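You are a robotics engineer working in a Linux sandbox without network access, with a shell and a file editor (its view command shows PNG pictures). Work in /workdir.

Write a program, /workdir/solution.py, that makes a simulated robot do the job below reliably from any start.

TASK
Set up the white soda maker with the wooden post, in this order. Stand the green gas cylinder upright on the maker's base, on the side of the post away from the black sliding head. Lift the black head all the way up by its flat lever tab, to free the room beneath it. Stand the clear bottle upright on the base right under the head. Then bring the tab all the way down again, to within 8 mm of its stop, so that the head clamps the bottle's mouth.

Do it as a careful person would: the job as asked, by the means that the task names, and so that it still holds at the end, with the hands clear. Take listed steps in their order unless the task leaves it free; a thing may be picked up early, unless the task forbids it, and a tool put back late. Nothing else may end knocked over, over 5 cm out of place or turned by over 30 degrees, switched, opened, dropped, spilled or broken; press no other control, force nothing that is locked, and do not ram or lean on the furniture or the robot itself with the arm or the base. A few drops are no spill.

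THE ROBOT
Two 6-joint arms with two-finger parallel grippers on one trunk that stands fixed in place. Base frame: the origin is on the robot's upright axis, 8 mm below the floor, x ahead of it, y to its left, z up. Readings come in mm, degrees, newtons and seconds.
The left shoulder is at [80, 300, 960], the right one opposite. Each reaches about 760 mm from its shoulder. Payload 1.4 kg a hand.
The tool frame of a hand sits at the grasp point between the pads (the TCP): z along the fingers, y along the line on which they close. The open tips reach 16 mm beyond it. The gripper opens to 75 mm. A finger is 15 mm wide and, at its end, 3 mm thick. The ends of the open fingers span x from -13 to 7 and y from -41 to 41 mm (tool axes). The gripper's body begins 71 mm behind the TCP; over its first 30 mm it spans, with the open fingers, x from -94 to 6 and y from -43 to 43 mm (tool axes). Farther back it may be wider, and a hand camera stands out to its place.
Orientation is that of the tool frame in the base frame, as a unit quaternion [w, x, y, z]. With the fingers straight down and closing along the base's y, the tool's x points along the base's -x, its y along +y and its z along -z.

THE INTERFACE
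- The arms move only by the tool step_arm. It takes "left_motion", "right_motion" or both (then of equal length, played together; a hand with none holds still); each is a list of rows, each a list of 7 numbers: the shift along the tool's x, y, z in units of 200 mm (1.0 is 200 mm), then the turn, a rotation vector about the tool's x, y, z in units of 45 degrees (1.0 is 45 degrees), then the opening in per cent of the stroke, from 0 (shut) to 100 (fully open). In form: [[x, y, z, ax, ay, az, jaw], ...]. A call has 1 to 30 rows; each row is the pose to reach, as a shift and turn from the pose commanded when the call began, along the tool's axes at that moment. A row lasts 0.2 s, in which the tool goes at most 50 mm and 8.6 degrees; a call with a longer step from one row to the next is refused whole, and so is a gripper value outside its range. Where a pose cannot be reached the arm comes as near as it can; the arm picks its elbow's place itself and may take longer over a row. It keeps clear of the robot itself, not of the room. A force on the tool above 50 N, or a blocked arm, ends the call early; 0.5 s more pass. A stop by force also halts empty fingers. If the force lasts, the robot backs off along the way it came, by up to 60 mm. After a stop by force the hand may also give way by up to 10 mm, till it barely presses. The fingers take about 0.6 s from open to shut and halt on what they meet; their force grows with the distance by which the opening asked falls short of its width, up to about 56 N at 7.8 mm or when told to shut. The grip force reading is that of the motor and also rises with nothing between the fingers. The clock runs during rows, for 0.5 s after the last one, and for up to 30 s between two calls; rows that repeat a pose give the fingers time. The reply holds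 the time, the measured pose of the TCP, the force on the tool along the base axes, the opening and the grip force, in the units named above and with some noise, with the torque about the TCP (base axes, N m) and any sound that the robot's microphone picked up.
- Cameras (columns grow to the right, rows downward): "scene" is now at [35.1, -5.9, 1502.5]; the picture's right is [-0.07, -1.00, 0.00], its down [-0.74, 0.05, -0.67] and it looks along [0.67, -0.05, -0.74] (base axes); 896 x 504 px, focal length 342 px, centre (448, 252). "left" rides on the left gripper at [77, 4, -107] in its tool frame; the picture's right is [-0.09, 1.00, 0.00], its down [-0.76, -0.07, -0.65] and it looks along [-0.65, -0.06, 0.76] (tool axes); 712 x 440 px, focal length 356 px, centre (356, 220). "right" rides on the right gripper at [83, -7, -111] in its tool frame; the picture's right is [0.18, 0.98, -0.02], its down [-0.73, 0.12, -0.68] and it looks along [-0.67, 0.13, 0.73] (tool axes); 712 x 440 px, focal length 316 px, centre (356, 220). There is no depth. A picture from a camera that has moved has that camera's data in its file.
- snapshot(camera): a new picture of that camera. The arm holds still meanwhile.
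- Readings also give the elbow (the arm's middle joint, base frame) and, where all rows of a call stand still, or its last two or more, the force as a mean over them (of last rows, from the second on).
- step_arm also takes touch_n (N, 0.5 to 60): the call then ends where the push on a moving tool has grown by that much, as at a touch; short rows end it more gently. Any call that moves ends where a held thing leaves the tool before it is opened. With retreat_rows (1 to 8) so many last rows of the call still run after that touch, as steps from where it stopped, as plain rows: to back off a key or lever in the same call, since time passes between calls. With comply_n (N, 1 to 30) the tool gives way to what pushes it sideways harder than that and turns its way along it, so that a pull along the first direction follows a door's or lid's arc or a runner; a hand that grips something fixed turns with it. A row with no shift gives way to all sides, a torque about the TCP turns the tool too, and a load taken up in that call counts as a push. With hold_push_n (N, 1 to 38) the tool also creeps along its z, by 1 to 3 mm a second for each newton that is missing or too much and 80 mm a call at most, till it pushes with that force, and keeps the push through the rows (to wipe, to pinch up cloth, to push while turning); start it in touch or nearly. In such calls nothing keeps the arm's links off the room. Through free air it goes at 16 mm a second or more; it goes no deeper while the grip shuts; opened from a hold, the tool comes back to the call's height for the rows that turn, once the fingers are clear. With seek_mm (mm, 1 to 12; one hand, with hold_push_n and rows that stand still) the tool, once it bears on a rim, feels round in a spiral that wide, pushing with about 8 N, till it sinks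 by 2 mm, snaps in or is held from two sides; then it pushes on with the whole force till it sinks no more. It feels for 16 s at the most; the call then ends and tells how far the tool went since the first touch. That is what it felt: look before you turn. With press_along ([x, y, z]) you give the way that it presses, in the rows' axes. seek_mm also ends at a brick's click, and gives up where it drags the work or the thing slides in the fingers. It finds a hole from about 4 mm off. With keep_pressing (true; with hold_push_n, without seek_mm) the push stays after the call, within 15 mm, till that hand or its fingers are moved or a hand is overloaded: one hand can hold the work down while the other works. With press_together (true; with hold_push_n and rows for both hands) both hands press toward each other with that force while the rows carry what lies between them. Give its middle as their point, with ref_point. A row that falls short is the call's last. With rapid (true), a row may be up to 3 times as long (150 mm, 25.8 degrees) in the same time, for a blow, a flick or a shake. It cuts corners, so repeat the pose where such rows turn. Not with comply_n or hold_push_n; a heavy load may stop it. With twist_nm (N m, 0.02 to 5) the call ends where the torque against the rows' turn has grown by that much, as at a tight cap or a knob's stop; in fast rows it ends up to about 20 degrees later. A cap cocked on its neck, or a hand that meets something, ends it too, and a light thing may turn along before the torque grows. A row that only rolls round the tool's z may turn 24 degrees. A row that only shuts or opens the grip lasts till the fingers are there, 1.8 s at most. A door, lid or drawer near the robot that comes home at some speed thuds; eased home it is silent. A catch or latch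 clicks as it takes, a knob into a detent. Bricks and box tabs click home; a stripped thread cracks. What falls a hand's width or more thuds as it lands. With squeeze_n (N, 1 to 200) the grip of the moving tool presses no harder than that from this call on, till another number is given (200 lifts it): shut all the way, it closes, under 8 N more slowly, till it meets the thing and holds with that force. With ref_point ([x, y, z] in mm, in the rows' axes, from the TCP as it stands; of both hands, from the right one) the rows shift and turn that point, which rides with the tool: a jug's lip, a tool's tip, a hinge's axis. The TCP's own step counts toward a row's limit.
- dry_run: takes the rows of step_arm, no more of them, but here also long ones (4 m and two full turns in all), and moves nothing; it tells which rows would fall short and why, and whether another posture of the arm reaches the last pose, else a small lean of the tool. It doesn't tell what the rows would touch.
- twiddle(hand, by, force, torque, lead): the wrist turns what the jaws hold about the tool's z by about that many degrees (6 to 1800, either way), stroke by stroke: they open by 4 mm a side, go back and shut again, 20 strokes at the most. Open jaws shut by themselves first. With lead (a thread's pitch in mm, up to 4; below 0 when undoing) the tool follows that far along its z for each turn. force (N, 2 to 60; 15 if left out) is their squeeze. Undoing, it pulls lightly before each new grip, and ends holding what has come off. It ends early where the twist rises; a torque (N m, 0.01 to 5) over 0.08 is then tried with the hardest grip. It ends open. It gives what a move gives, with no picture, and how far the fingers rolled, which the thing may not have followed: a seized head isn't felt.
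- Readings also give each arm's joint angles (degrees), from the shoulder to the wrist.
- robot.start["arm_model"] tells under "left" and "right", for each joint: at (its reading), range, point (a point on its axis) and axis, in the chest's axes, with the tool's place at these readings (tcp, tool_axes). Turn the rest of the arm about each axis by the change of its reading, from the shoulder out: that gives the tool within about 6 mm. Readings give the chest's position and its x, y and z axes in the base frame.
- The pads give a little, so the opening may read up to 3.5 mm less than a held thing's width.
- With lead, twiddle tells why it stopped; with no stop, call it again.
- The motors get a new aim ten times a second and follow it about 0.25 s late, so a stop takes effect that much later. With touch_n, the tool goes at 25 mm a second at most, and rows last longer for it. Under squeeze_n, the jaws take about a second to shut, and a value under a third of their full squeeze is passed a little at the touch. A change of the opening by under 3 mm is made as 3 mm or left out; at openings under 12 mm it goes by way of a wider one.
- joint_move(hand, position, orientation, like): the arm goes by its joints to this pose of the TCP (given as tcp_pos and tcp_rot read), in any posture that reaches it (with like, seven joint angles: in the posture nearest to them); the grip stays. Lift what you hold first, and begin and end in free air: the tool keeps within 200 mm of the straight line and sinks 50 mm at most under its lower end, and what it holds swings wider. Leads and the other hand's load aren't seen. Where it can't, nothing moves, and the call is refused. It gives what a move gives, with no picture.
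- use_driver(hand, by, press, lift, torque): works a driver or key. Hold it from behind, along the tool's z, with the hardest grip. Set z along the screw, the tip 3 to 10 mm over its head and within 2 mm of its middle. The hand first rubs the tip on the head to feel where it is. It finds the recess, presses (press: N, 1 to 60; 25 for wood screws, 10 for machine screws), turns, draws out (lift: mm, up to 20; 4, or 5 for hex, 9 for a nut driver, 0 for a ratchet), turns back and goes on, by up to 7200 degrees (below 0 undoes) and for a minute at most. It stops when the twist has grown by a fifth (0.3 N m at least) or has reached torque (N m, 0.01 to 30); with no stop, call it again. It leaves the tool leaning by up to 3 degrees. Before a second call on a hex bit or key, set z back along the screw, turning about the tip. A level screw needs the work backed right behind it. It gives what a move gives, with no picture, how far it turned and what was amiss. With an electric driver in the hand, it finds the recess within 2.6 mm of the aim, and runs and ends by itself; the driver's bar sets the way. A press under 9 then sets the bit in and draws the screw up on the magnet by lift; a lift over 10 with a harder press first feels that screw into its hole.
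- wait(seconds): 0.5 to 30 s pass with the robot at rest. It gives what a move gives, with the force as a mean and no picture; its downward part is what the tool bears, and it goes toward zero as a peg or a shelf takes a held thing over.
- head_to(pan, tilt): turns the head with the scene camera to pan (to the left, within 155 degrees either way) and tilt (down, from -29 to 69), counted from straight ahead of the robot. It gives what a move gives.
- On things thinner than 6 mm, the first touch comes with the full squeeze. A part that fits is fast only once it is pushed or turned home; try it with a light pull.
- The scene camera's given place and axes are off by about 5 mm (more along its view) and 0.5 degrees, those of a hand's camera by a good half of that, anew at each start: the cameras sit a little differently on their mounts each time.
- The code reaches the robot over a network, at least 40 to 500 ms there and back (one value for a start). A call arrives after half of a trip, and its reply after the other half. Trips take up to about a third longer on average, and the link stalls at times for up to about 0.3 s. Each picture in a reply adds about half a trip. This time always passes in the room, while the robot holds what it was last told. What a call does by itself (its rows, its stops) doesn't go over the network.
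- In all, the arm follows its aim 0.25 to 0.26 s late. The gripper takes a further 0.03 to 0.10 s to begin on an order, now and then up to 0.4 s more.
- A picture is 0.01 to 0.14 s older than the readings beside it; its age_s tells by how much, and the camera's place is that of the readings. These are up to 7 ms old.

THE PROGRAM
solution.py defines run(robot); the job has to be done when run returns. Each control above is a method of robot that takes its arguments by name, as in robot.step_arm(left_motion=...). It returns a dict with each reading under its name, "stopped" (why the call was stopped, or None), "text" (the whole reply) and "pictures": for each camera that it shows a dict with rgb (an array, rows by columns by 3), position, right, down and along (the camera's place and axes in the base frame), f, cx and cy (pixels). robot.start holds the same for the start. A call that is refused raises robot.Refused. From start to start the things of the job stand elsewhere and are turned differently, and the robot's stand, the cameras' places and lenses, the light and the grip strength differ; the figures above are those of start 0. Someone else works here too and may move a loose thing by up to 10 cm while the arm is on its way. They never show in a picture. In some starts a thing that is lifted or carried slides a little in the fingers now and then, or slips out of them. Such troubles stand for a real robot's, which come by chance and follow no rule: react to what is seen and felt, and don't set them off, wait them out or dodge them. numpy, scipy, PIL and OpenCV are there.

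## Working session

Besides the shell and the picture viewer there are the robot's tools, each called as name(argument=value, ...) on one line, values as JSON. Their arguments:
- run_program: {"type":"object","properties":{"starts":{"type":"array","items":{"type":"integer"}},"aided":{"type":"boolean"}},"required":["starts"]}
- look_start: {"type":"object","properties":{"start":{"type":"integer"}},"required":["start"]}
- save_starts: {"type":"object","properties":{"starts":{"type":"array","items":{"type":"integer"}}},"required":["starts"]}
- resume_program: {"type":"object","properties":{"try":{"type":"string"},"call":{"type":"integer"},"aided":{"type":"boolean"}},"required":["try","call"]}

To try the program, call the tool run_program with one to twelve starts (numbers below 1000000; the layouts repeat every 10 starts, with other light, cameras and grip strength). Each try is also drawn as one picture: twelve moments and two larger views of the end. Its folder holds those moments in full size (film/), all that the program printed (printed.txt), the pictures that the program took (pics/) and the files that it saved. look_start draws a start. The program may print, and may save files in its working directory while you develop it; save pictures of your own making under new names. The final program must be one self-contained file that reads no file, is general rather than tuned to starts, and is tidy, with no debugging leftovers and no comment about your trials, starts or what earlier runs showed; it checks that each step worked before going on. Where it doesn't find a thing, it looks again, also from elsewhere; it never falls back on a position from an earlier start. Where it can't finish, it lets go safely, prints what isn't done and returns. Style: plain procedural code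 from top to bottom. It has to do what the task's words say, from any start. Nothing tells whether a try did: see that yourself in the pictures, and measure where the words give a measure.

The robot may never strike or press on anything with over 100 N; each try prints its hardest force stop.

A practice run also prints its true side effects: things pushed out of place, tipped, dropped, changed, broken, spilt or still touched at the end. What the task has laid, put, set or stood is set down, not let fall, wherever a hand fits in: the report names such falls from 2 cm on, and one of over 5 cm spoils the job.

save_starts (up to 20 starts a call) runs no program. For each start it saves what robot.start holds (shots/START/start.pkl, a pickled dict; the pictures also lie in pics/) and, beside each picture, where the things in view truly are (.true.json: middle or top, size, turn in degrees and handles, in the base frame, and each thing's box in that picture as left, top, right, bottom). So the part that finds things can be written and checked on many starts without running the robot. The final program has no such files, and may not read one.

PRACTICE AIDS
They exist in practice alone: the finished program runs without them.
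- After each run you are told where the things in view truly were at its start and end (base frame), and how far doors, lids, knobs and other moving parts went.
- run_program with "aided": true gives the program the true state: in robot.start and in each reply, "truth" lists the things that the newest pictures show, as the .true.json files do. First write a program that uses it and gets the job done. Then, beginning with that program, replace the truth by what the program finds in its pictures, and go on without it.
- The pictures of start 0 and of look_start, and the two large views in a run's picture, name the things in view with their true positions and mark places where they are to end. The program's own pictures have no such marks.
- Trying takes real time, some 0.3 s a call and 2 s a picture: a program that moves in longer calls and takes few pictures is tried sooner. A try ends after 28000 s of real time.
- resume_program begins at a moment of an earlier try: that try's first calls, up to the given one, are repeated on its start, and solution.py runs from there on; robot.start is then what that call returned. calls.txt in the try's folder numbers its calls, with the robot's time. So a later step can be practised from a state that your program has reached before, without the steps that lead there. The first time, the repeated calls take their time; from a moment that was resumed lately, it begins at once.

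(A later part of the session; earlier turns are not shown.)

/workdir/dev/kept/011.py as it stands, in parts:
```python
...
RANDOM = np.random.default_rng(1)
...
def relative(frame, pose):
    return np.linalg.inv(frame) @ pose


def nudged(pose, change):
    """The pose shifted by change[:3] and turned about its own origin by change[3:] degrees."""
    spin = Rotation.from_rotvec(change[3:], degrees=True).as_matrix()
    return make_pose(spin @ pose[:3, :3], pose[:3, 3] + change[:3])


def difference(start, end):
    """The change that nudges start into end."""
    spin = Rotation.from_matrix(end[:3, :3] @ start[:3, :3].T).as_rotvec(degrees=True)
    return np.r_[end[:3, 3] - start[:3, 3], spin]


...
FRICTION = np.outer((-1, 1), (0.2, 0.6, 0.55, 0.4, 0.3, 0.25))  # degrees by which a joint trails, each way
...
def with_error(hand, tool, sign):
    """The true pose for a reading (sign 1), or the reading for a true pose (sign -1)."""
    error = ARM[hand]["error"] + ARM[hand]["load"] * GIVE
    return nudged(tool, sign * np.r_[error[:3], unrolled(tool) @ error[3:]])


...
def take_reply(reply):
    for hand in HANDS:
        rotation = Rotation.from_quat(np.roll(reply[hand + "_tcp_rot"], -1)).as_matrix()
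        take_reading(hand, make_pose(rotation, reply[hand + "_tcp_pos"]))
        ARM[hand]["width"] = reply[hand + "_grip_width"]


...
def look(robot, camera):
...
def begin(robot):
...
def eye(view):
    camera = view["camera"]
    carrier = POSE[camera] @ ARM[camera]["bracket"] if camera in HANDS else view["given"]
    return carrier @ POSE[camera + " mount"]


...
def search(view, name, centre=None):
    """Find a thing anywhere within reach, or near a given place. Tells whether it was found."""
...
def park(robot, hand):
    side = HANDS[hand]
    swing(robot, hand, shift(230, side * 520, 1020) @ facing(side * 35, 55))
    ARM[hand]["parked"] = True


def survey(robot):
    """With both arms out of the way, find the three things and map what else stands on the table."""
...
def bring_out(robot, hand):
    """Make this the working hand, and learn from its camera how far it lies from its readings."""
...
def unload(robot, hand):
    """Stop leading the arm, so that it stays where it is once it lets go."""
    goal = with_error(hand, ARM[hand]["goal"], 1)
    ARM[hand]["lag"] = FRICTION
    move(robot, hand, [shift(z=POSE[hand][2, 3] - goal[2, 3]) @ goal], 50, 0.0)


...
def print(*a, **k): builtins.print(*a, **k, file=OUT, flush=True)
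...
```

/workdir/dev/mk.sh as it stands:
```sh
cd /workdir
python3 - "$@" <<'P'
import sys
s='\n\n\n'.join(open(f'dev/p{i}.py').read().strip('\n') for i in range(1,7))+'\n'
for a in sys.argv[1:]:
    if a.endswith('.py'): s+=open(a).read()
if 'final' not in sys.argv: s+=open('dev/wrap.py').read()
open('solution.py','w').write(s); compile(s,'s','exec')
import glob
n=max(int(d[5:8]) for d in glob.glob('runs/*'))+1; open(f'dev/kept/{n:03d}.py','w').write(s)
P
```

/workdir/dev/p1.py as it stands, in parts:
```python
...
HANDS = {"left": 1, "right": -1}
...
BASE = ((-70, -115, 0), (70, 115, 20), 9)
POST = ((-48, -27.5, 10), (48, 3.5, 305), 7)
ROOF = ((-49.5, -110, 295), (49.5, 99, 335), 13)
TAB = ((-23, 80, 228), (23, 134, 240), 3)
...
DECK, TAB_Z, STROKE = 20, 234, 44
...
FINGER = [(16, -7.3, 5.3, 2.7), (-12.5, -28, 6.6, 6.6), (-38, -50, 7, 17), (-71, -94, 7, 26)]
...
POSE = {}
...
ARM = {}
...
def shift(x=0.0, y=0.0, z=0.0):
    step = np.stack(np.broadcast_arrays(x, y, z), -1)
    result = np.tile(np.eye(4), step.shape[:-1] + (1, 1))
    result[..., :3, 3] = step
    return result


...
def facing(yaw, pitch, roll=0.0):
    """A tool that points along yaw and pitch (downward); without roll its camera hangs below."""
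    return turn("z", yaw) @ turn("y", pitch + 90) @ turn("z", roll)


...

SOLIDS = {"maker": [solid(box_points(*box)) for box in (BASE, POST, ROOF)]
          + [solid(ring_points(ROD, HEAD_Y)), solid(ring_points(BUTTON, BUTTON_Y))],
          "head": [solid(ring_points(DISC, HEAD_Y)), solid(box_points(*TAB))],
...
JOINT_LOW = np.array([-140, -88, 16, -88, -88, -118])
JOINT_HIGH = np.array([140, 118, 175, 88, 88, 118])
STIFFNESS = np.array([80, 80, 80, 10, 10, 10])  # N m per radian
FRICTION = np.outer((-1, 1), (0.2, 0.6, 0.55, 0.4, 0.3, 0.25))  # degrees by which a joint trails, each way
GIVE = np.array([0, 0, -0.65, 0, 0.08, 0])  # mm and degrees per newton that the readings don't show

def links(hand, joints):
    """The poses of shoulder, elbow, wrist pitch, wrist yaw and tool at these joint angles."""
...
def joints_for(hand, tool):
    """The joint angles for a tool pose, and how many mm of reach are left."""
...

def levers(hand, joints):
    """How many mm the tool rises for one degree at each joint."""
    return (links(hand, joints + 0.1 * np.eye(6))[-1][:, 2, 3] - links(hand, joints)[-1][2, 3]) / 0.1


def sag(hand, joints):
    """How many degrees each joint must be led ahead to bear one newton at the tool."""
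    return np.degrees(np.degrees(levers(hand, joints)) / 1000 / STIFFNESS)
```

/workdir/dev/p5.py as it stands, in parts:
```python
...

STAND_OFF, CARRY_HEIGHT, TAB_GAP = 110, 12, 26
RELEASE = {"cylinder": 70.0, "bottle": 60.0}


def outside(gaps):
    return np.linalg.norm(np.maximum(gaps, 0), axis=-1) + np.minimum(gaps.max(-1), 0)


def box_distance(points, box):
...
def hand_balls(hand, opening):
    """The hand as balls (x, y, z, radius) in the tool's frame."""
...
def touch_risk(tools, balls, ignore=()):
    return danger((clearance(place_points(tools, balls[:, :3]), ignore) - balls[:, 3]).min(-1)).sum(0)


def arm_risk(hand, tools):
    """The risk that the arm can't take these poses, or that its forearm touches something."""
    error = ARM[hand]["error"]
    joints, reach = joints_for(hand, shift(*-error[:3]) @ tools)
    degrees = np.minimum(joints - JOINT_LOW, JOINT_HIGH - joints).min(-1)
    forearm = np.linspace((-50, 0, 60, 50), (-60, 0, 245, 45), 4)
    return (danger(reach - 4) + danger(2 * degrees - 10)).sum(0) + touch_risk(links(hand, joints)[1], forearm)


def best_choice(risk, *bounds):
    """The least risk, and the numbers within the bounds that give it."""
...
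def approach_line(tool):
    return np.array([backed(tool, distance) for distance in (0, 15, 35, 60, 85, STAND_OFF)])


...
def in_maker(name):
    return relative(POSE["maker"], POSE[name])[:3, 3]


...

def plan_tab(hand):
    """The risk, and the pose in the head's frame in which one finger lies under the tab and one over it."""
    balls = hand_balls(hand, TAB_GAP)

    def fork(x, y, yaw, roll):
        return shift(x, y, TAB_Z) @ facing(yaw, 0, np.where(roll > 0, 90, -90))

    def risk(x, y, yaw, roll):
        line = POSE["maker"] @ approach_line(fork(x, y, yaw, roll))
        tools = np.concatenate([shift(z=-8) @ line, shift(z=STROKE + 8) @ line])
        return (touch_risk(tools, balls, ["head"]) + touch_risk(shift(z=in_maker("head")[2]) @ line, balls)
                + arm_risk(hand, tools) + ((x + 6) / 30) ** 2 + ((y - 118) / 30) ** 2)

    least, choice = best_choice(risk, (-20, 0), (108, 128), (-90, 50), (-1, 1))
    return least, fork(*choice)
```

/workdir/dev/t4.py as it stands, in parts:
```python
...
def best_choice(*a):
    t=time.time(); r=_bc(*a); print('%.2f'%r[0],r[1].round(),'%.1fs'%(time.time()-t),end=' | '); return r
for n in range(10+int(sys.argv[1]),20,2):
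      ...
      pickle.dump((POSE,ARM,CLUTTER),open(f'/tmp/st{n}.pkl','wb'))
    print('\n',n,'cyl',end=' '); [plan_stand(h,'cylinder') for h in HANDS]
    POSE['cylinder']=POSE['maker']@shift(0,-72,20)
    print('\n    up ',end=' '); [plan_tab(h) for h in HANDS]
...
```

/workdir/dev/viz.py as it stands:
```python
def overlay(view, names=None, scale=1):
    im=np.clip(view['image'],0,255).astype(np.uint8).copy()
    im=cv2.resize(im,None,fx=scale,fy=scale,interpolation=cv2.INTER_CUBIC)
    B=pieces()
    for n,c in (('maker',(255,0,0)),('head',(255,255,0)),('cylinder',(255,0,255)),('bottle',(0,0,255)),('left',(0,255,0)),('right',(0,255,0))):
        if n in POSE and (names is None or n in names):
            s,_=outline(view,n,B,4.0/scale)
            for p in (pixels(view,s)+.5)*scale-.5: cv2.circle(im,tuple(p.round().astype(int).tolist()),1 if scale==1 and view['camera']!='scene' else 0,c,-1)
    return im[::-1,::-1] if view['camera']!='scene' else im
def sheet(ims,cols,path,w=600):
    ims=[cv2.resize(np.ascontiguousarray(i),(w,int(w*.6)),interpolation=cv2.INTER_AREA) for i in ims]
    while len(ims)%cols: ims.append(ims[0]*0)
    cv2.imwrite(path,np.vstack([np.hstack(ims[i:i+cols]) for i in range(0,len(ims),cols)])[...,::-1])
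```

```bash
cd /workdir; cat dev/cmdlog.py; python3 - <<'P'
import pickle,glob
for d in sorted(glob.glob('runs/00[5-9]*')+glob.glob('runs/01*')):
    try: L=pickle.load(open(d+'/log.pkl','rb'))
    except Exception: continue
    t=0
    for i,e in enumerate(L):
        if len(e)!=3 or isinstance(e[2],str): continue
        n,k,r=e
        if r.get('stopped'):
            rows=k.get('left_motion') or k.get('right_motion') or []
            print(d,i,len(rows),r['stopped'][:60],'dt %.1f'%(r['time_s']-t))
        t=r.get('time_s',t)
P
```

```text
import pickle,sys,glob
exec(open('dev/p1.py').read())
np.set_printoptions(suppress=True,linewidth=200,precision=1)
def pose(r,h): return make_pose(Rotation.from_quat(np.roll(r[h+'_tcp_rot'],-1)).as_matrix(),r[h+'_tcp_pos'])
L=pickle.load(open(sys.argv[1]+'/log.pkl','rb')); C={h:pose(L[0][2],h) for h in HANDS}; a,b=map(int,sys.argv[2:4])
for n,(name,kw,r) in enumerate(L):
    if isinstance(r,str): continue
    if name=='joint_move': h=kw['hand']; C[h]=make_pose(Rotation.from_quat(np.roll(kw['orientation'],-1)).as_matrix(),kw['position'])
    if name=='step_arm':
        h='left' if 'left_motion' in kw else 'right'
        P=[C[h]]+[C[h]@nudged(np.eye(4),np.array(row[:6])*np.repeat((200,45),3)) for row in kw[h+'_motion']]; C[h]=P[-1]
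        qc,re=joints_for(h,np.array(P)); qm=joints_for(h,pose(r,h))[0]
        odd=[l for l in r['text'].split('\n') if not l.startswith(('left_','right_','chest','head pan','time_s','left joints allow','right joints allow'))]
        if a<=n<=b: print(n,h[0],len(P)-1,'reach %.0f'%re.min(),'qc',qc[-1].round(),'lag',qc[-1]-qm,odd)
runs/008_start1 116 2 stopped in row 2 (left hand): the arm was blocked; the comma dt 1.8
runs/008_start2 115 2 stopped in row 2 (left hand): the arm was blocked; the comma dt 1.6
runs/008_start3 109 2 stopped in row 2 (left hand): the arm was blocked (hand on s dt 1.5
runs/008_start3 168 2 stopped in row 2 (left hand): the arm was blocked; the comma dt 1.5
runs/008_start5 165 2 stopped in row 2 (right hand): the arm was blocked (hand on  dt 1.4
runs/008_start6 112 1 stopped in row 1 (left hand): the arm was blocked (hand on s dt 1.5
runs/008_start7 114 2 stopped in row 2 (left hand): the arm was blocked; the comma dt 1.7
runs/008_start9 109 2 stopped in row 2 (left hand): the arm was blocked (hand on s dt 1.5
runs/008_start9 166 2 stopped in row 2 (left hand): the arm was blocked (hand on s dt 1.5
runs/008_start9 221 2 stopped in row 2 (left hand): the arm was blocked (hand on s dt 1.5
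runs/008_start9 275 2 stopped in row 2 (left hand): the arm was blocked (hand on s dt 1.5
runs/008_start9 331 2 stopped in row 2 (left hand): the arm was blocked (hand on s dt 1.5
runs/008_start9 387 2 stopped in row 2 (left hand): the arm was blocked (hand on s dt 1.5
runs/008_start9 443 2 stopped in row 2 (left hand): the arm was blocked (hand on s dt 1.5
runs/009_start10 57 9 stopped in row 5 (left hand): the arm was blocked (hand on s dt 2.3
runs/009_start20 55 13 stopped in row 5 (left hand): the force on the tool passed i dt 2.2
runs/010_start20 78 4 stopped in row 4 (left hand): the arm was blocked (hand on s dt 2.6
runs/011_start10 30 22 stopped in row 22 (right hand): the arm was blocked (hand on dt 5.6
runs/011_start10 35 22 stopped in row 14 (right hand): the arm was blocked (hand on dt 3.4
runs/011_start10 40 22 stopped in row 22 (right hand): the arm was blocked (hand on dt 5.3
```

```bash
cd /workdir; export OMP_NUM_THREADS=1 OPENBLAS_NUM_THREADS=1; python3 dev/replay.py runs/010_start20 32 35
```

```text
(no output)
```

View /tmp/r.png

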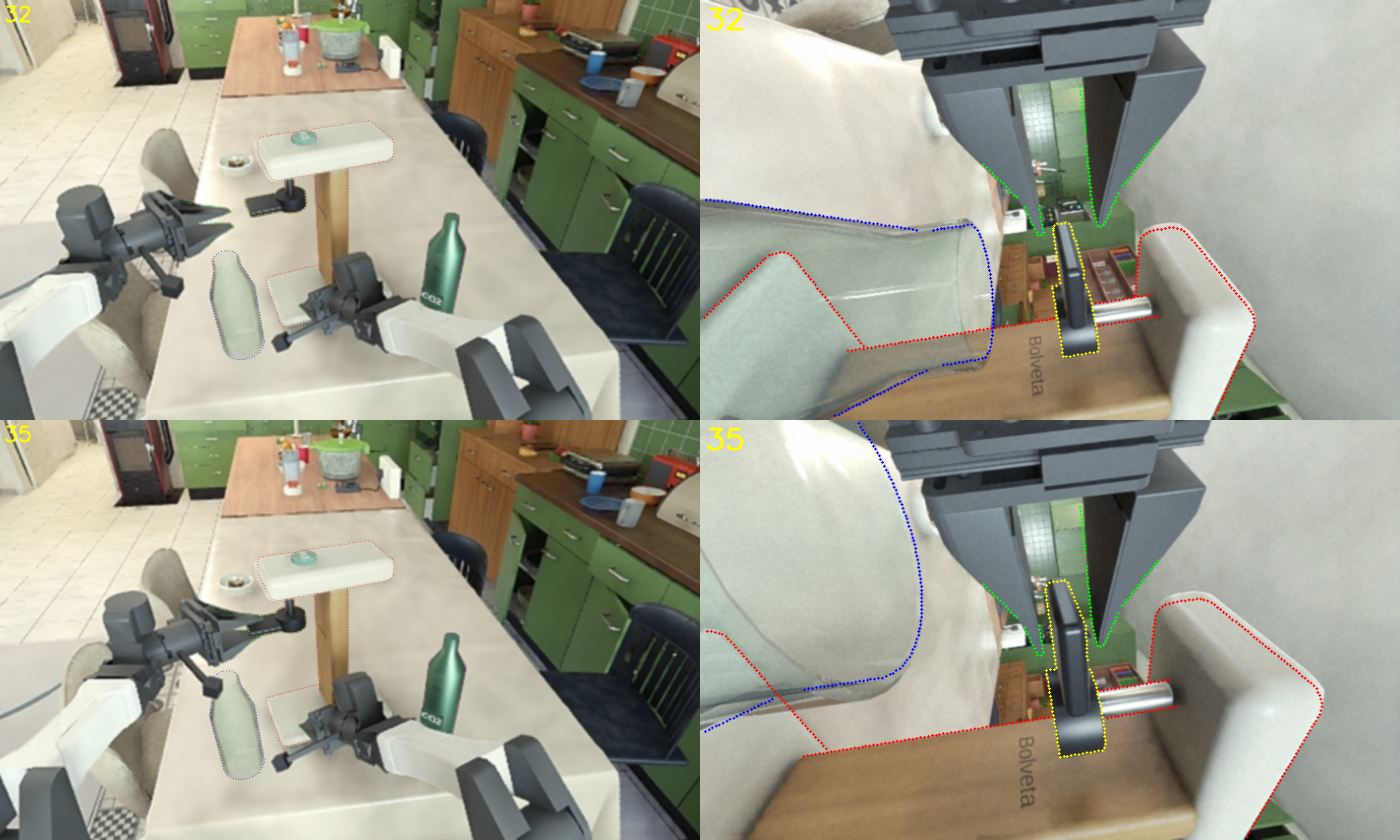

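```bash
cd /workdir; for s in 5 8 9; do echo "--- $s"; sed '/== slide/q' runs/008_start$s/printed.txt | grep -v way_to | sed 's/|b .*//; s/e\[[^]]*\]//' | cut -c1-150; done
```

```text
--- 5
18 survey |m[-1 -1 3 0] |h 0.3 T0.0 |c[18 -202 0]0 d[2 -1 1]0 |b[-55 282 0]0 d[4 1 0]0
== stand cylinder 16.6
    plan_stand 2873.92 [143. -14. -41. -40.   0.]
    plan_stand 0.08 [174.  -0.  28.  55.   1.]
22 obs r  miss[2 -2 -3] L0.0 w75 |m 85/83[0 -2 3 0] |h 95/69 0.1 T0.0 |c 83/85[18 -201 0]0 d[2 0 1]0 
    plan_stand 0.08 [177.  -2.  28.  57.   3.]
25 obs r  miss[-1 0 0] L0.0 w75 |m 84/63[-1 -2 3 0] |h 95/70 0.4 T0.0 |c 83/93[19 -202 0]0 d[2 -1 1]0 
28 obs r  miss[0 1 1] L0.0 w75 |m 85/60[-1 -2 3 0] |h 95/75 0.4 T0.0 |c 79/94[19 -202 0]0 d[3 -1 1]0 
32 obs r  miss[1 0 1] L0.0 w75 |m 85/62[-1 -2 3 0] |h 96/0 0.4 T0.0 |c 71/97[20 -202 0]0 d[3 -1 1]0 
46 heave [ 8 20] True L8.0 z187 F [1.4, -0.9, -12.1]
48 obs r  miss[1 0 -2] L8.0 w58 |m 85/72[-1 -2 3 0] |h 96/0 0.4 T0.0 |c 73/95[21 -200 10]1 d[4 -1 -1]1 
52 obs r  miss[1 1 1] L8.0 w58 |m 86/92[-1 -2 3 0] |h 96/0 0.3 T0.0 |c 81/94[-115 -80 35]1 d[2 0 -1]1 
60 obs r  miss[0 0 2] L8.0 w58 |m 83/86[-1 -2 3 0] |h 96/0 0.1 T0.0 |c 77/91[-67 -77 34]0 d[4 -1 -1]0 
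64 obs r  miss[-1 -1 4] L8.0 w58 |m 83/87[0 -2 3 0] |h 96/0 0.3 T0.0 |c 75/91[-10 -71 30]1 d[-4 2 3]1 
72 obs r  miss[2 0 -4] L0.0 w70 |m 77/72[0 -2 3 0] |h 95/53 -0.1 T0.0 |c 83/78[2 -70 20]0 d[-2 2 0]0 
== slide 1 80.7
--- 8
18 survey |m[1 4 3 -1] |h -0.1 T0.0 |c[-77 -254 0]0 d[5 -2 1]0 |b[-154 134 0]0 d[1 -1 0]0
== stand cylinder 18.4
    plan_stand 0.45 [170.  -4. -30.  14.  14.]
    plan_stand 0.09 [180.  -2.  37.  53.   7.]
22 obs r  miss[1 -2 -3] L0.0 w75 |m 76/58[2 3 3 0] |h 92/70 -0.4 T0.0 |c 82/66[-80 -253 0]0 d[2 -1 1]0 
    plan_stand 0.09 [170.  -0.  38.  52.   9.]
25 obs r  miss[-1 -1 -1] L0.0 w75 |m 78/59[2 4 3 -1] |h 92/62 -0.2 T0.0 |c 82/84[-78 -254 0]0 d[4 -2 1]0 
28 obs r  miss[0 1 -1] L0.0 w75 |m 79/53[2 4 3 -1] |h 92/68 -0.0 T0.0 |c 81/86[-77 -255 0]0 d[5 -3 1]0 
31 obs r  miss[-1 0 0] L0.0 w75 |m 78/66[2 4 3 -1] |h 91/37 0.1 T0.0 |c 77/96[-77 -255 0]0 d[4 -3 1]0 
45 heave [ 8 20] True L8.8 z177 F [0.0, -0.5, -12.2]
47 obs r  miss[1 1 -5] L8.8 w58 |m 78/74[2 4 3 -1] |h 93/27 -0.3 T0.0 |c 78/88[-81 -253 8]1 d[3 -3 -1]1 
51 obs r  miss[0 1 -9] L8.8 w58 |m 75/90[2 4 3 -1] |h 92/0 -0.5 T0.0 |c 85/91[-118 -90 21]0 d[4 -3 -2]1 
57 obs r  miss[1 -1 4] L8.8 w58 |m 74/81[2 4 3 -1] |h 93/0 -0.7 T0.0 |c 86/88[-66 -80 38]1 d[3 -2 0]0 
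62 obs r  miss[-6 0 12] L8.8 w58 |m 28/36[-36 -3 3 -14] |h 13/0 -0.2 T0.0 |c 67/83[9 -66 33]3 d[59 -10 -2]1 
Could not stand the gas cylinder on the base: the maker is not where it was.
84 survey |m[3 4 2 0] |h 0.3 T0.0 |c[-48 -60 0]0 d[21 -7 -19]0 |b[-160 183 0]0 d[3 1 0]0
== stand cylinder 104.2
    plan_stand 75.79 [142. -13.  -0.  -7.  18.]
    plan_stand 0.53 [157. -11.  39.  14.  13.]
88 obs r  miss[1 -1 -3] L0.0 w70 |m 75/63[4 4 2 0] |h 97/61 -0.2 T0.0 |c 65/40[-45 -61 0]0 d[24 -9 -19]0 
    plan_stand 0.66 [156. -14.  39.  14.   7.]
91 obs r  miss[0 -1 1] L0.0 w75 |m 76/50[3 4 2 0] |h 87/43 -0.1 T0.0 |c 65/50[-46 -61 0]0 d[23 -9 -20]0 
95 obs r  miss[1 0 -1] L0.0 w75 |m 76/33[3 4 2 0] |h 95/48 0.2 T0.0 |c 61/35[-47 -61 0]0 d[22 -8 -20]0 
Could not stand the gas cylinder on the base: the cylinder is not where it was.
113 survey |m[3 4 2 0] |h 0.5 T0.0 |c[-68 -53 20]0 d[0 -1 0]0 |b[-160 184 0]0 d[3 1 0]0
== stand cylinder 150.0
    plan_stand 59.34 [140. -14.  -7.  -6.  11.]
    plan_stand 0.50 [156. -13.  30.  14.  22.]
117 obs r  miss[1 -2 -4] L0.0 w75 |m 75/65[4 4 2 0] |h 94/60 0.1 T0.0 |c 80/80[-68 -53 20]0 d[0 -1 0]0 
    plan_stand 0.57 [148. -14.  28.  14.  14.]
120 obs r  miss[1 0 0] L0.0 w75 |m 75/70[3 4 2 0] |h 93/81 0.5 T0.0 |c 80/82[-68 -53 20]0 d[1 -1 0]0 
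123 obs r  miss[-1 1 0] L0.0 w75 |m 76/66[3 4 2 0] |h 91/84 0.8 T0.0 |c 76/83[-68 -54 20]0 d[1 -2 0]0 
127 obs r  miss[1 1 0] L0.0 w75 |m 77/93[3 4 2 0] |h 92/88 0.6 T0.0 |c 74/93[-68 -53 20]0 d[1 -1 0]0 
141 heave [ 8 20] True L9.6 z176 F [-0.2, 0.0, -12.6]
143 obs r  miss[3 -1 -1] L9.6 w57 |m 75/58[3 4 2 0] |h 84/76 1.4 T0.0 |c 73/88[-69 -52 28]1 d[0 -1 0]0 
147 obs r  miss[3 -3 4] L9.6 w57 |m 79/69[3 3 2 1] |h 87/83 1.8 T0.0 |c 72/86[-121 -104 36]0 d[-2 2 2]1 
152 obs r  miss[0 -1 0] L9.6 w57 |m 78/75[3 3 2 1] |h 81/81 2.2 T0.0 |c 82/94[-70 -94 33]0 d[-3 1 1]1 
156 obs r  miss[0 -1 2] L9.6 w57 |m 73/86[3 3 2 1] |h 85/76 1.8 T0.0 |c 78/90[2 -71 26]1 d[-4 1 4]1 
164 obs r  miss[1 0 -5] L0.0 w70 |m 78/72[2 4 2 1] |h 87/86 1.8 T0.0 |c 89/85[2 -69 20]0 d[-1 0 0]0 
== slide 1 216.5
--- 9
18 survey |m[3 -1 4 0] |h -0.2 T0.0 |c[-138 -327 0]0 d[1 -1 1]0 |b[-67 236 0]0 d[2 2 0]0
== stand cylinder 17.3
    plan_stand 1.05 [147. -11. -44.  11.  22.]
    plan_stand 0.18 [174.  -6.  24.  45.   0.]
22 obs r  miss[0 -2 -4] L0.0 w75 |m 77/67[4 -1 4 0] |h 93/71 -0.3 T0.0 |c 82/87[-140 -326 0]0 d[-1 0 1]0 
    plan_stand 0.21 [174.  -8.  30.  43.   0.]
25 obs r  miss[-2 1 -3] L0.0 w75 |m 78/71[2 -1 4 0] |h 94/74 -0.0 T0.0 |c 79/94[-139 -327 0]0 d[0 0 1]0 
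28 obs r  miss[-2 0 0] L0.0 w75 |m 78/65[2 -1 4 0] |h 92/78 0.3 T0.0 |c 78/96[-139 -327 0]0 d[1 0 1]0 
31 obs r  miss[-1 1 0] L0.0 w75 |m 78/61[2 -1 4 0] |h 91/79 0.5 T0.0 |c 71/97[-139 -327 0]0 d[1 0 1]0 
43 heave [ 8 20] True L7.2 z180 F [0.5, -0.9, -11.3]
45 obs r  miss[0 1 -5] L7.2 w57 |m 78/60[2 -1 4 0] |h 91/85 0.4 T0.0 |c 77/95[-137 -325 9]0 d[1 -1 1]0 
49 obs r  miss[1 -1 -11] L7.2 w57 |m 81/87[2 -1 4 0] |h 94/0 -0.2 T0.0 |c 62/97[-122 -79 16]3 d[1 0 -1]2 
55 obs r  miss[1 -2 3] L7.2 w57 |m 79/56[2 -1 4 0] |h 95/80 -0.3 T0.0 |c 81/95[-67 -70 36]1 d[2 -1 -1]0 
59 obs r  miss[-1 -1 5] L7.2 w57 |m 77/81[2 -1 4 0] |h 94/12 -0.5 T0.0 |c 80/95[-5 -72 30]1 d[-3 0 2]0 
69 obs r  miss[0 0 -5] L0.0 w71 |m 77/71[3 -1 4 0] |h 95/61 -0.9 T0.0 |c 93/88[1 -72 20]0 d[-2 0 -1]0 
== slide 1 80.2
```

```bash
cd /workdir; python3 dev/cmdlog.py runs/008_start8 44 62; python3 dev/cmdlog.py runs/008_start9 42 60; cat dev/fric.py
```

```text
44 r 2 reach 139 qc [  3.  18. 100. -48. -39.   1.] lag [  0.   -4.6  -3.3 -10.9  -0.1   0. ] []
45 r 1 reach 137 qc [  3.  17.  99. -46. -39.   1.] lag [-0.1 -4.5 -3.8 -9.8 -0.3  0.1] []
48 r 18 reach 135 qc [ 21.  20.  98. -47. -36.   1.] lag [  0.2  -2.8  -3.8 -10.    0.2  -0.1] []
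49 r 2 reach 126 qc [ 21.  17.  96. -42. -36.   1.] lag [  0.1  -4.8  -4.1 -10.1   0.1  -0.1] []
52 r 1 reach 125 qc [ 21.  16.  95. -41. -37.   2.] lag [ 0.  -4.7 -3.9 -9.9 -0.4  0.6] []
53 r 1 reach 124 qc [ 20.  16.  95. -41. -37.   2.] lag [ -0.3  -4.6  -4.  -10.2  -0.5   0.2] []
54 r 1 reach 124 qc [ 21.  16.  95. -42. -37.   1.] lag [ -0.3  -4.4  -4.1 -10.8  -0.6  -0. ] []
55 r 6 reach 81 qc [ 20.  29.  79. -36. -38.   1.] lag [ -0.3  -2.9  -3.6 -10.2  -0.6   0.1] []
58 r 2 reach 81 qc [ 19.  29.  83. -39. -38.   1.] lag [ -0.3  -3.   -2.4 -11.   -0.5  -0. ] []
59 r 1 reach 86 qc [ 19.  28.  81. -39. -38.   2.] lag [ -0.2  -3.9  -3.9 -11.2  -0.3   0.5] []
60 r 8 reach 25 qc [ 19.  47.  50. -25. -39.   2.] lag [-0.  -2.7 -4.  -9.2  1.9  0.6] []
42 r 2 reach 201 qc [ -5.  13. 119. -68. -36.   0.] lag [-0.1 -3.5 -3.1 -9.7  0.4  0.4] []
43 r 1 reach 200 qc [ -5.  12. 118. -66. -36.   0.] lag [-0.1 -3.5 -3.  -9.1  0.5  0.3] []
46 r 26 reach 125 qc [ 25.  28.  95. -56. -19.  -4.] lag [ 0.3 -2.1 -3.7 -9.1  0.2 -0. ] []
47 r 3 reach 118 qc [ 25.  24.  93. -52. -19.  -4.] lag [ 0.3 -4.5 -3.6 -9.4  0.2  0. ] []
50 r 1 reach 118 qc [ 25.  24.  93. -54. -18.  -2.] lag [  0.2  -4.3  -3.4 -10.4   0.5   0. ] []
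51 r 1 reach 118 qc [ 25.  24.  93. -54. -19.  -3.] lag [  0.2  -4.2  -3.9 -10.2   0.2   0. ] []
52 r 1 reach 117 qc [ 25.  24.  92. -54. -19.  -2.] lag [ 0.2 -3.9 -3.8 -9.6  0.3  0.2] []
53 r 5 reach 76 qc [ 22.  36.  77. -47. -21.  -2.] lag [-0.2 -2.3 -3.6 -9.5 -0.1  0. ] []
56 r 2 reach 76 qc [ 22.  36.  80. -49. -22.  -2.] lag [ -0.1  -2.6  -1.8 -10.3   0.3   0. ] []
57 r 7 reach 21 qc [ 19.  53.  46. -34. -24.  -2.] lag [-0.2 -2.4 -4.  -8.9 -0.1  0.2] []
60 r 1 reach 18 qc [ 19.  55.  44. -34. -25.  -3.] lag [-0.2 -2.7 -3.4 -9.3  0.2 -0.2] []
import pickle,sys,glob
exec(open('dev/p1.py').read())
np.set_printoptions(suppress=True,linewidth=200,precision=2)
def pose(r,h): return make_pose(Rotation.from_quat(np.roll(r[h+'_tcp_rot'],-1)).as_matrix(),r[h+'_tcp_pos'])
D=[]
for f in sys.argv[1:]:
    L=pickle.load(open(f,'rb')); C={h:pose(L[0][2],h) for h in HANDS}; Q={h:joints_for(h,C[h])[0] for h in HANDS}
    for n,(name,kw,r) in enumerate(L):
        if isinstance(r,str): continue
        if name=='joint_move': h=kw['hand']; C[h]=make_pose(Rotation.from_quat(np.roll(kw['orientation'],-1)).as_matrix(),kw['position']); Q[h]=joints_for(h,pose(r,h))[0]
        if name=='step_arm':
            h='left' if 'left_motion' in kw else 'right'
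            P=[C[h]]+[C[h]@nudged(np.eye(4),np.array(row[:6])*np.repeat((200,45),3)) for row in kw[h+'_motion']]; C[h]=P[-1]
            qc=joints_for(h,np.array(P))[0]; qm=joints_for(h,pose(r,h))[0]
            D.append((f,n,h,len(P)-1,qc[-1]-qc[-2],qc[-1]-qc[0],qm-Q[h],qc[-1]-qm,r[h+'_grip_width'],sag(h,qm))); Q[h]=qm
for f in sys.argv[1:]:
  for h in HANDS:
    for lab,lo,hi in (('free',62,80),('cyl',52,59),('bot',35,45)):
        S=[d for d in D if d[0]==f and d[2]==h and lo<d[8]<hi and d[3]>2]
        if not S: continue
        out=[]
        for j in range(6):
            a=[d[7][j] for d in S if d[4][j]>.1 and d[6][j]>.5]; b=[d[7][j] for d in S if d[4][j]<-.1 and d[6][j]<-.5]
            out.append('%+.2f/%+.2f'%(np.median(a) if a else np.nan,np.median(b) if b else np.nan))
        print(f[5:-8],h[0],lab,*out)
if len(sys.argv)==2:
  for d in D:
    if 50<d[1]<78 or 146<d[1]<172: print(d[1],d[3],'dc',d[5][1:4],'dq',d[6][1:4],'lag',d[7][1:4],'N',(d[7]/d[9])[1:4].round(1))
```

```bash
cd /workdir; export OMP_NUM_THREADS=1 OPENBLAS_NUM_THREADS=1; mkdir -p dev/v1; cp dev/p?.py dev/v1/; cp /tmp/st1?.pkl dev/v1/
python3 - <<'P'
import re
def sub(f,a,b):
    s=open(f).read(); assert s.count(a)==1,(f,a,s.count(a)); open(f,'w').write(s.replace(a,b))
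s=open('dev/p1.py').read()
s=s[:s.index('def levers')]+'''def sag(hand, joints):
    """How many degrees each joint must be led ahead to bear one newton at the tool."""
    heights = links(hand, joints[..., None, :] + 0.1 * np.eye(7, 6))[-1][..., 2, 3]
    levers = (heights[..., :6] - heights[..., 6:]) / np.radians(0.1) / 1000
    return np.degrees(levers / STIFFNESS)
'''
s=s.replace("GIVE = np.array([0, 0, -0.65, 0, 0.08, 0])","MOST_LEAD = 19.0  # degrees by which a joint may trail before the arm counts as blocked\nGIVE = np.array([0, 0, -0.55, 0, 0.07, 0])")
open('dev/p1.py','w').write(s)
s=open('dev/p5.py').read()
s=s[:s.index('def plan_tab')]+'''def strength(hand, tools, way):
    """How hard the arm can push up (way 1) or down (way -1) in all these poses."""
    joints = posture(hand, tools)[0]
    lead = way * sag(hand, joints)
    room = np.where(lead > 0, JOINT_HIGH - joints, joints - JOINT_LOW).clip(0, MOST_LEAD)
    return np.minimum((room / (abs(lead) + 1e-6)).min(-1).min(0), MOST_FORCE)


def travel(way):
    """How far the head is from its upper (way 1) or lower (way -1) stop."""
    return way * (STROKE * (way > 0) - in_maker("head")[2])


def plan_push(hand, kind):
    """The risk, and the pose in the pushed thing's frame from which the shut fingers begin their push."""
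    name, way, height, *bounds = PUSHES[kind]
    balls = hand_balls(hand, 0)

    def poised(x, y, pitch, yaw, roll):
        return shift(x, y, height - way * (POISE + 3)) @ facing(yaw, pitch, roll) @ shift(z=-FINGER[0][0])

    def risk(x, y, pitch, yaw, roll):
        coming = approach_line(POSE[name] @ poised(x, y, pitch, yaw, roll))
        going = shift(z=way * (POISE + np.array([[0], [travel(way) * (name == "head")]]))) @ coming[0]
        force = strength(hand, going, way) * (1 if name == "head" else (y + 110) / 170)
        return (touch_risk(coming, balls) + touch_risk(going, balls[balls[:, 2] < -20], ["head"])
                + arm_risk(hand, np.concatenate([coming[::2], going])) + np.maximum(MOST_FORCE - force, 0) / 12)

    least, choice = best_choice(risk, *bounds, (-100, 80), (-110, 110))
    return least, poised(*choice)
'''
open('dev/p5.py','w').write(s)
sub('dev/p5.py','''STAND_OFF, CARRY_HEIGHT, TAB_GAP = 110, 12, 26
''','''STAND_OFF, CARRY_HEIGHT, POISE, MOST_FORCE = 110, 12, 12, 27
ROOF_ROOM = ((-51, -112, 295), (51, 108, 335))
''')
sub('dev/p5.py','''"bottle": 60.0}
''','''"bottle": 60.0}

# Pushes with the fingertips: on what, which way, at what height, and the bounds of x, y and pitch.
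PUSHES = {"lift": ("head", 1, TAB[0][2], (-9, 0), (113, 120), (-40, 0)),
          "lower": ("head", -1, TAB[1][2], (-9, 0), (120, 124), (-4, 40)),
          "steady": ("maker", -1, DECK, (-50, -10), (40, 95), (15, 70))}
''')
sub('dev/p5.py','for box in (BASE, POST, ROOF)]\n    gaps +=','for box in (BASE, POST, ROOF_ROOM)]\n    gaps +=')
sub('dev/p5.py','''def arm_risk(hand, tools):
    """The risk that the arm can't take these poses, or that its forearm touches something."""
    error = ARM[hand]["error"]
    joints, reach = joints_for(hand, shift(*-error[:3]) @ tools)
''','''def posture(hand, tools):
    return joints_for(hand, shift(*-ARM[hand]["error"][:3]) @ tools)


def arm_risk(hand, tools):
    """The risk that the arm can't take these poses, or that its forearm touches something."""
    joints, reach = posture(hand, tools)
''')
s=open('dev/t4.py').read()
s=s[:s.index("    print('\\n',n,'cyl'")]+'''    def pp(h,k):
        r,T=plan_push(h,k); name,way=PUSHES[k][:2]; T=POSE[name]@T
        print('\\b\\b F%.0f |'%strength(h,np.array([shift(z=way*12)@T,shift(z=way*(12+44*(name=='head')))@T]),way),end=' ')
    POSE['cylinder']=POSE['maker']@shift(0,-72,20); B=POSE['bottle']
    print('\\n',n,'up ',end=' '); pp('left','lift'); pp('right','steady')
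    if n in (14,15,16,17):
        print('\\n   swap',end=' '); pp('right','lift'); pp('left','steady')
        POSE['bottle']=shift(0,0,2000)
        print('\\n   free',end=' '); pp('left','lift'); pp('right','lift'); pp('left','steady')
    POSE['head']=POSE['maker']@shift(0,0,44)
    POSE['bottle']=POSE['maker']@shift(0,60,20)
    print('\\n    dwn',end=' '); [pp(h,'lower') for h in HANDS]
'''
s=s.replace("r[1].round(),'%.1fs'%(time.time()-t),end=' | ')","r[1].round().astype(int).tolist(),end=' ')").replace('\\b\\b ','')
open('dev/t5.py','w').write(s)
P
(python3 dev/t5.py 0 > /tmp/o0 & python3 dev/t5.py 1 > /tmp/o1; wait); cat /tmp/o0 /tmp/o1
```

```text
 10 up  0.21 [-9, 117, -16, 5, 78] F27 | 0.51 [-50, 95, 45, 7, 91] F19 | 
    dwn 0.52 [-9, 123, -4, -72, -95] F23 | 3.16 [-8, 123, -4, -19, 110] F15 | 
 12 up  0.13 [-8, 115, -3, 6, 91] F27 | 0.09 [-50, 86, 41, 0, -90] F24 | 
    dwn 0.08 [-4, 124, 11, -72, -93] F27 | 1.05 [-9, 124, -4, -3, -99] F19 | 
 14 up  1.14 [-9, 115, -14, 8, -99] F15 | 0.09 [-50, 71, 47, 1, -94] F26 | 
   swap 0.98 [-1, 113, -18, 7, -89] F17 | 0.72 [-50, 95, 22, 12, -72] F18 | 
   free 1.10 [-7, 119, -20, -62, 88] F15 | 0.24 [-9, 120, -17, -18, -77] F27 | 0.71 [-46, 95, 21, -15, 73] F18 | 
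    dwn 1.27 [-9, 124, -4, -25, -91] F14 | 0.70 [-8, 123, -4, -11, -94] F21 | 
 16 up  1.32 [-9, 120, -26, -53, 3] F16 | 0.13 [-50, 80, 47, 13, 0] F26 | 
   swap 1.48 [-9, 116, -19, 20, -36] F14 | 1.53 [-49, 40, 20, 9, -78] F18 | 
   free 0.93 [-7, 115, -16, -9, 89] F18 | 0.17 [-8, 117, -17, -18, -73] F27 | 0.27 [-50, 95, 27, -6, 86] F22 | 
    dwn 1.15 [-8, 124, -4, -66, 85] F15 | 0.85 [-9, 122, -4, -21, 0] F20 | 
 18 up  0.14 [-7, 119, -4, -61, -87] F27 | 1.07 [-50, 66, 31, 51, -68] F16 | 
    dwn 0.11 [-8, 123, 4, -56, -94] F27 | 197.26 [-9, 120, -4, 19, 110] F14 | 
 11 up  0.69 [-1, 120, -18, -84, -14] F24 | 0.57 [-50, 94, 38, 9, 79] F18 | 
    dwn 0.54 [-9, 123, -4, -74, -92] F23 | 3.37 [-9, 123, -4, -18, 110] F14 | 
 13 up  0.79 [-8, 118, -12, 11, 93] F20 | 0.92 [-50, 88, 22, 27, -77] F16 | 
    dwn 0.16 [-9, 124, -3, -57, -94] F27 | 335.97 [-9, 121, -4, 19, 110] F14 | 
 15 up  0.82 [-8, 116, -24, -1, 81] F19 | 0.09 [-49, 88, 43, 11, -90] F23 | 
   swap 0.44 [-9, 114, -19, -8, -80] F24 | 0.15 [-50, 95, 30, 0, 88] F23 | 
   free 0.84 [-9, 117, -20, -44, -87] F19 | 0.67 [-9, 116, -9, -33, 105] F22 | 0.20 [-49, 95, 24, 4, 91] F23 | 
    dwn 1.10 [-9, 124, -4, -38, -100] F16 | 1.13 [-7, 124, -4, 1, -94] F19 | 
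 17 up  0.76 [-3, 119, -9, -97, 110] F22 | 0.44 [-26, 95, 44, 11, 14] F23 | 
   swap 1.72 [-9, 115, -24, 13, 4] F14 | 6.81 [-45, 95, 31, -74, -30] F24 | 
   free 0.61 [-7, 120, -20, -72, -62] F23 | 0.36 [-9, 120, -18, -23, -71] F25 | 0.20 [-49, 95, 36, -23, 53] F22 | 
    dwn 0.84 [-7, 124, -2, -64, -96] F19 | 0.82 [-5, 124, -3, -14, -92] F20 | 
 19 up  0.89 [-9, 119, -14, 11, 88] F18 | 1.26 [-49, 56, 23, 18, 81] F15 | 
    dwn 0.46 [-8, 124, -4, -47, -97] F24 | 916.19 [-9, 120, -4, 21, 110] F14 | 
```

```bash
cd /workdir; export OMP_NUM_THREADS=1 OPENBLAS_NUM_THREADS=1
cat > dev/ed.py <<'P'
def sub(f,a,b):
    f='/workdir/dev/'+f; s=open(f).read(); assert s.count(a)==1,(f,a,s.count(a)); open(f,'w').write(s.replace(a,b))
def fn(f,name,text):
    import re
    f='/workdir/dev/'+f; s=open(f).read(); m=re.search(r'^def '+name+r'\(.*?(?=\n\n\n|\Z)',s,re.S|re.M); assert m,name
    s=s[:m.start()]+text.strip('\n')+s[m.end():]
    open(f,'w').write(re.sub(r'\n{4,}','\n\n\n',s).rstrip('\n')+'\n')
P
cat > dev/p4.py <<'P'
# ---------------------------------------------------------------- moving the soft arms

def between(start, end, step, degrees):
    change = difference(start, end)
    count = int(max(np.linalg.norm(change[:3]) / step, np.linalg.norm(change[3:]) / degrees)) + 1
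    return [nudged(start, change * (k + 1) / count) for k in range(count)]


def in_steps(poses, step, degrees):
    return [pose for pair in zip(poses, poses[1:]) for pose in between(*pair, step, degrees)]


def swing(robot, hand, reading):
    """Go by the joints to a pose as the motors read it, and drop all corrections."""
    turned = np.roll(Rotation.from_matrix(reading[:3, :3]).as_quat(), 1)
    take_reply(robot.joint_move(hand=hand, position=reading[:3, 3].tolist(), orientation=turned.tolist()))
    ARM[hand].update(goal=reading, command=reading, load=0.0, lag=FRICTION, sense=np.zeros(6))


def send(robot, paths):
    """Play a list of commanded poses for one hand, or equally long lists for both."""
    for first in range(0, max(map(len, paths.values())), 30):
        motions = {}
        for hand, path in paths.items():
            arm, batch = ARM[hand], path[first:first + 30]
            steps = [difference(np.eye(4), relative(arm["command"], pose)) / np.repeat((200, 45), 3) for pose in batch]
            motions[hand + "_motion"] = [step.tolist() + [arm["opening"] / 0.75] for step in steps]
            arm["command"] = batch[-1]
        reply = robot.step_arm(**motions)
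        take_reply(reply)
        if reply["stopped"]:
            for hand in HANDS:
                swing(robot, hand, ARM[hand]["reading"])
            raise RuntimeError(reply["stopped"])


def shares(sense):
    return np.array([1 - sense, 1 + sense]) / 2


def command_for(hand, joints, load):
    """The pose to command so that the joints come to these angles against friction and load."""
    arm = ARM[hand]
    lag = (shares(arm["sense"]) * (arm["lag"] + 0.07 * abs(load) * FRICTION)).sum(0)
    return links(hand, np.clip(joints + lag + load * sag(hand, joints), JOINT_LOW, JOINT_HIGH))[-1]


def move(robot, hand, targets, speed=150.0, load=None):
    """Take the true tool through the targets in straight lines, while the force that it bears goes over to load."""
    arm = ARM[hand]
    goals = [arm["goal"]] + [with_error(hand, target, -1) for target in targets]
    path = in_steps(goals, speed / 5, speed / 20)
    load = arm["load"] if load is None else load
    path += goals[-1:] * (int(abs(load - arm["load"]) / 0.8) + 1 - len(path))
    commands, before = [arm["command"]], joints_for(hand, goals[0])[0]
    for goal, borne in zip(path, np.linspace(arm["load"], load, len(path) + 1)[1:]):
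        joints = joints_for(hand, goal)[0]
        arm["sense"] = np.clip(arm["sense"] + 8 * (joints - before), -1, 1)
        commands.append(command_for(hand, joints, borne))
        before = joints
    arm.update(goal=goals[-1], load=load)
    send(robot, {hand: in_steps(commands, 48, 8.3)})


def learn_lag(hand):
    """Lead each joint farther by what it has fallen short, and give that back."""
    arm = ARM[hand]
    short = joints_for(hand, arm["goal"])[0] - arm["joints"]
    arm["lag"] = np.clip(arm["lag"] + short * (0.2 + 0.6 * shares(arm["sense"])), FRICTION - 1.5, FRICTION + 1.5)
    return short


def settle(robot, hand, tolerance=2.0):
    """Lead each joint on till the tool rests at its goal."""
    arm = ARM[hand]
    for _ in range(6):
        miss = difference(arm["reading"], arm["goal"])
        if np.linalg.norm(miss[:3]) < tolerance and np.linalg.norm(miss[3:]) < tolerance / 2:
            break
        arm["sense"] = np.clip(arm["sense"] + 8 * learn_lag(hand), -1, 1)
        move(robot, hand, [])


def aim(hand):
    """Where the true tool is meant to be."""
    return with_error(hand, ARM[hand]["goal"], 1)


def glide(robot, hand, target):
    """Go to the target in short steps, each of which makes up for the miss of the one before."""
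    for pose in between(aim(hand), target, 12, 3):
        move(robot, hand, [pose], 40)
        learn_lag(hand)


def thrust(robot, peaks):
    """Let the upward force of each given hand swell to its peak and ebb again."""
    swell = np.minimum(np.arange(1, 25), np.arange(23, -1, -1)).clip(0, 10) / 10
    send(robot, {hand: [command_for(hand, joints_for(hand, ARM[hand]["goal"])[0], load)
                        for load in ARM[hand]["load"] * (1 - swell) + peak * swell] for hand, peak in peaks.items()})


def grip(robot, hand, opening):
    ARM[hand]["opening"] = opening
    send(robot, {hand: [ARM[hand]["command"]] * 3})
P
cd dev; python3 - <<'P'
from ed import *
fn('p5.py','best_choice','''
def best_choice(risk, *bounds):
    """The least risk, and the numbers within the bounds that give it."""
    low, high = np.transpose(bounds)
    count = len(bounds) ** 2 // 2
    choices = RANDOM.uniform(low, high, (60 * count, len(bounds)))
    choices = choices[np.argsort(risk(*choices.T))[:count]]
    for spread in np.geomspace(0.4, 0.03, 12):
        steps = RANDOM.normal(size=(count, 10, len(bounds))) * RANDOM.random((count, 10, len(bounds))) ** 2
        steps[:, 0] = 0
        trials = np.clip(choices[:, None] + spread * (high - low) * steps, low, high)
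        risks = risk(*trials.reshape(-1, len(bounds)).T).reshape(count, 10)
        choices = trials[np.arange(count), risks.argmin(1)]
    return risks.min(), choices[risks.min(1).argmin()]
''')
P
cd ..; cat > dev/e7.py <<'P'

def run(robot):
    begin(robot)
    for hand in HANDS:
        move(robot, hand, [shift(-127, 0, 35) @ POSE[hand]])
        park(robot, hand)
    survey(robot)
    h='right'; bring_out(robot,h); ARM[h]['opening']=0.
    reach(robot,h,'maker',plan_push(h,'steady')[1])
    move(robot,h,[shift(z=-POISE)@aim(h)],40); move(robot,h,[],load=-10)
    ARM[h]['parked']=True; h='left'; bring_out(robot,h); ARM[h]['opening']=0.
    reach(robot,h,'head',shift(-5,116,228-15)@facing(-50,0,-90)@shift(z=-16))
    move(robot,h,[shift(z=POISE+15)@aim(h)],40,3)
    print('sag',[sag(k,ARM[k]['joints'])*10 for k in HANDS]); R={k:ARM[k]['reading'] for k in HANDS}
    for F in (10,14,18,21,24,27,30):
        thrust(robot,{'left':F,'right':-max(12,F-4)}); look(robot,'scene'); t=TRUTH['soda maker sealing head']
        print(F,[difference(R[k],ARM[k]['reading']) for k in HANDS],t['now'],t['centre'],robot.last['text'].split('\n')[21:])
        if t['now']<1: break
    unload(robot,h); unload(robot,'right')
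P
bash dev/mk.sh dev/e7.py
```

```text
(no output)
```

run_program(starts=[10], aided=true)

```text
start 10: the program ran to its end; ended at 54 s after 38 calls; force stops 0; side effects: soda maker is still touched; picture: runs/012_start10/film.png
truly, at the start (base frame, mm): gas cylinder middle [581.0, -206.0, 1021.0], turned 48.0 degrees; soda maker gas cylinder bay top [740.0, -89.0, 908.0], turned -163.0 degrees; soda maker sealing head middle [698.0, 54.0, 1122.0], slid to 44.0 (shut 0.0, open 44.0); soda bottle middle [593.0, 137.0, 988.0], turned 102.0 degrees; soda maker bottle stand top [703.0, 36.0, 908.0], turned -163.0 degrees
truly, at the end (base frame, mm): gas cylinder middle [581.0, -206.0, 1021.0], turned 48.0 degrees; soda maker sealing head middle [698.0, 54.0, 1122.0], slid to 44.0 (shut 0.0, open 44.0); soda bottle middle [593.0, 137.0, 988.0], turned 102.0 degrees; soda maker bottle stand top [703.0, 36.0, 908.0], turned -163.0 degrees; soda maker middle [720.0, -22.0, 1056.0], turned -163.0 degrees; soda maker gas button middle [712.0, 7.0, 1228.0], slid to -0.0 (shut 0.0, open 6.0)
truly, parts that move: soda maker sealing head slides from 0 (shut) to 44 (open) mm: 44 at the start, 44 to 44 on the way, 44 at the end; soda maker gas button slides from 0 (shut) to 6 (open) mm: -0 at the start, -0 to -0 on the way, -0 at the end
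```

```bash
cd /workdir; cat runs/012_start10/dbg.txt | sed 's/|c .*//' | cut -c1-250
```

```text
18 survey |m[2 -4 0 -1] |h 0.0 T0.0 |c[-186 -138 0]0 d[2 -2 0]0 |b[-74 189 0]0 d[2 0 0]0
    plan_push 0.54 [-50.  95.  42.   8.  90.]
    way_to 2.65 [-10.   4.  57.]
23 obs r e[5.3 -11.6 -10.2 0.2 2.7 2.8] miss[1 0 1] L0.0 w0 |m 81/95[3 -4 0 -1] |h 90/0 0.1 T0.0 
26 obs r e[6.8 -11.9 -11.2 0.4 2.7 2.7] miss[0 -1 1] L0.0 w0 |m 80/95[3 -3 0 -1] |h 91/0 0.1 T0.0 
30 obs r e[5.8 -8.8 -11.8 0.6 3. 2.6] miss[1 0 0] L0.0 w0 |m 80/92[3 -3 0 -1] |h 89/0 -0.1 T0.0 
    way_to 80.95 [-60.  12.  23.]
ile "solution.py", line 1206, in run
    _run(spy)
    ~~~~^^^^^
  File "solution.py", line 1118, in run
    reach(robot,h,'head',shift(-5,116,228-15)@facing(-50,0,-90)@shift(z=-16))
    ~~~~~^^^^^^^^^^^^^^^^^^^^^^^^^^^^^^^^^^^^^^^^^^^^^^^^^^^^^^^^^^^^^^^^^^^^
  File "solution.py", line 948, in reach
    move(robot, hand, way_to(hand, backed(POSE[name] @ offset, STAND_OFF)))
                      ~~~~~~^^^^^^^^^^^^^^^^^^^^^^^^^^^^^^^^^^^^^^^^^^^^^^
  File "solution.py", line 792, in way_to
    raise RuntimeError(f"the {hand} hand has no clear way")
RuntimeError: the left hand has no clear way
```

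```bash
cd /workdir; python3 - <<'P'
s=open('dev/e7.py').read()
s=s.replace("    reach(robot,h,'head',shift(-5,116,228-15)@facing(-50,0,-90)@shift(z=-16))","    global strength; s0=strength; strength=lambda *a: 27-3*abs(s0(*a)-14)\n    reach(robot,h,'head',plan_push(h,'lift')[1])")
open('dev/e7.py','w').write(s)
P
bash dev/mk.sh dev/e7.py
```

```text
(no output)
```

run_program(starts=[10], aided=true)

```text
start 10: the program ran to its end; ended at 113 s after 67 calls; force stops 0; side effects: soda maker is still touched; picture: runs/013_start10/film.png
truly, at the start (base frame, mm): gas cylinder middle [581.0, -206.0, 1021.0], turned 48.0 degrees; soda maker gas cylinder bay top [740.0, -89.0, 908.0], turned -163.0 degrees; soda maker sealing head middle [698.0, 54.0, 1122.0], slid to 44.0 (shut 0.0, open 44.0); soda bottle middle [593.0, 137.0, 988.0], turned 102.0 degrees; soda maker bottle stand top [703.0, 36.0, 908.0], turned -163.0 degrees
truly, at the end (base frame, mm): gas cylinder middle [581.0, -206.0, 1021.0], turned 48.0 degrees; soda maker sealing head middle [698.0, 54.0, 1166.0], slid to 0.0 (shut 0.0, open 44.0); soda bottle middle [593.0, 137.0, 988.0], turned 102.0 degrees; soda maker bottle stand top [704.0, 36.0, 908.0], turned -163.0 degrees; soda maker gas button middle [712.0, 7.0, 1228.0], slid to -0.0 (shut 0.0, open 6.0); soda maker middle [721.0, -22.0, 1056.0], turned -163.0 degrees
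truly, parts that move: soda maker sealing head slides from 0 (shut) to 44 (open) mm: 44 at the start, 0 to 44 on the way, 0 at the end; soda maker gas button slides from 0 (shut) to 6 (open) mm: -0 at the start, -0 to -0 on the way, -0 at the end
```

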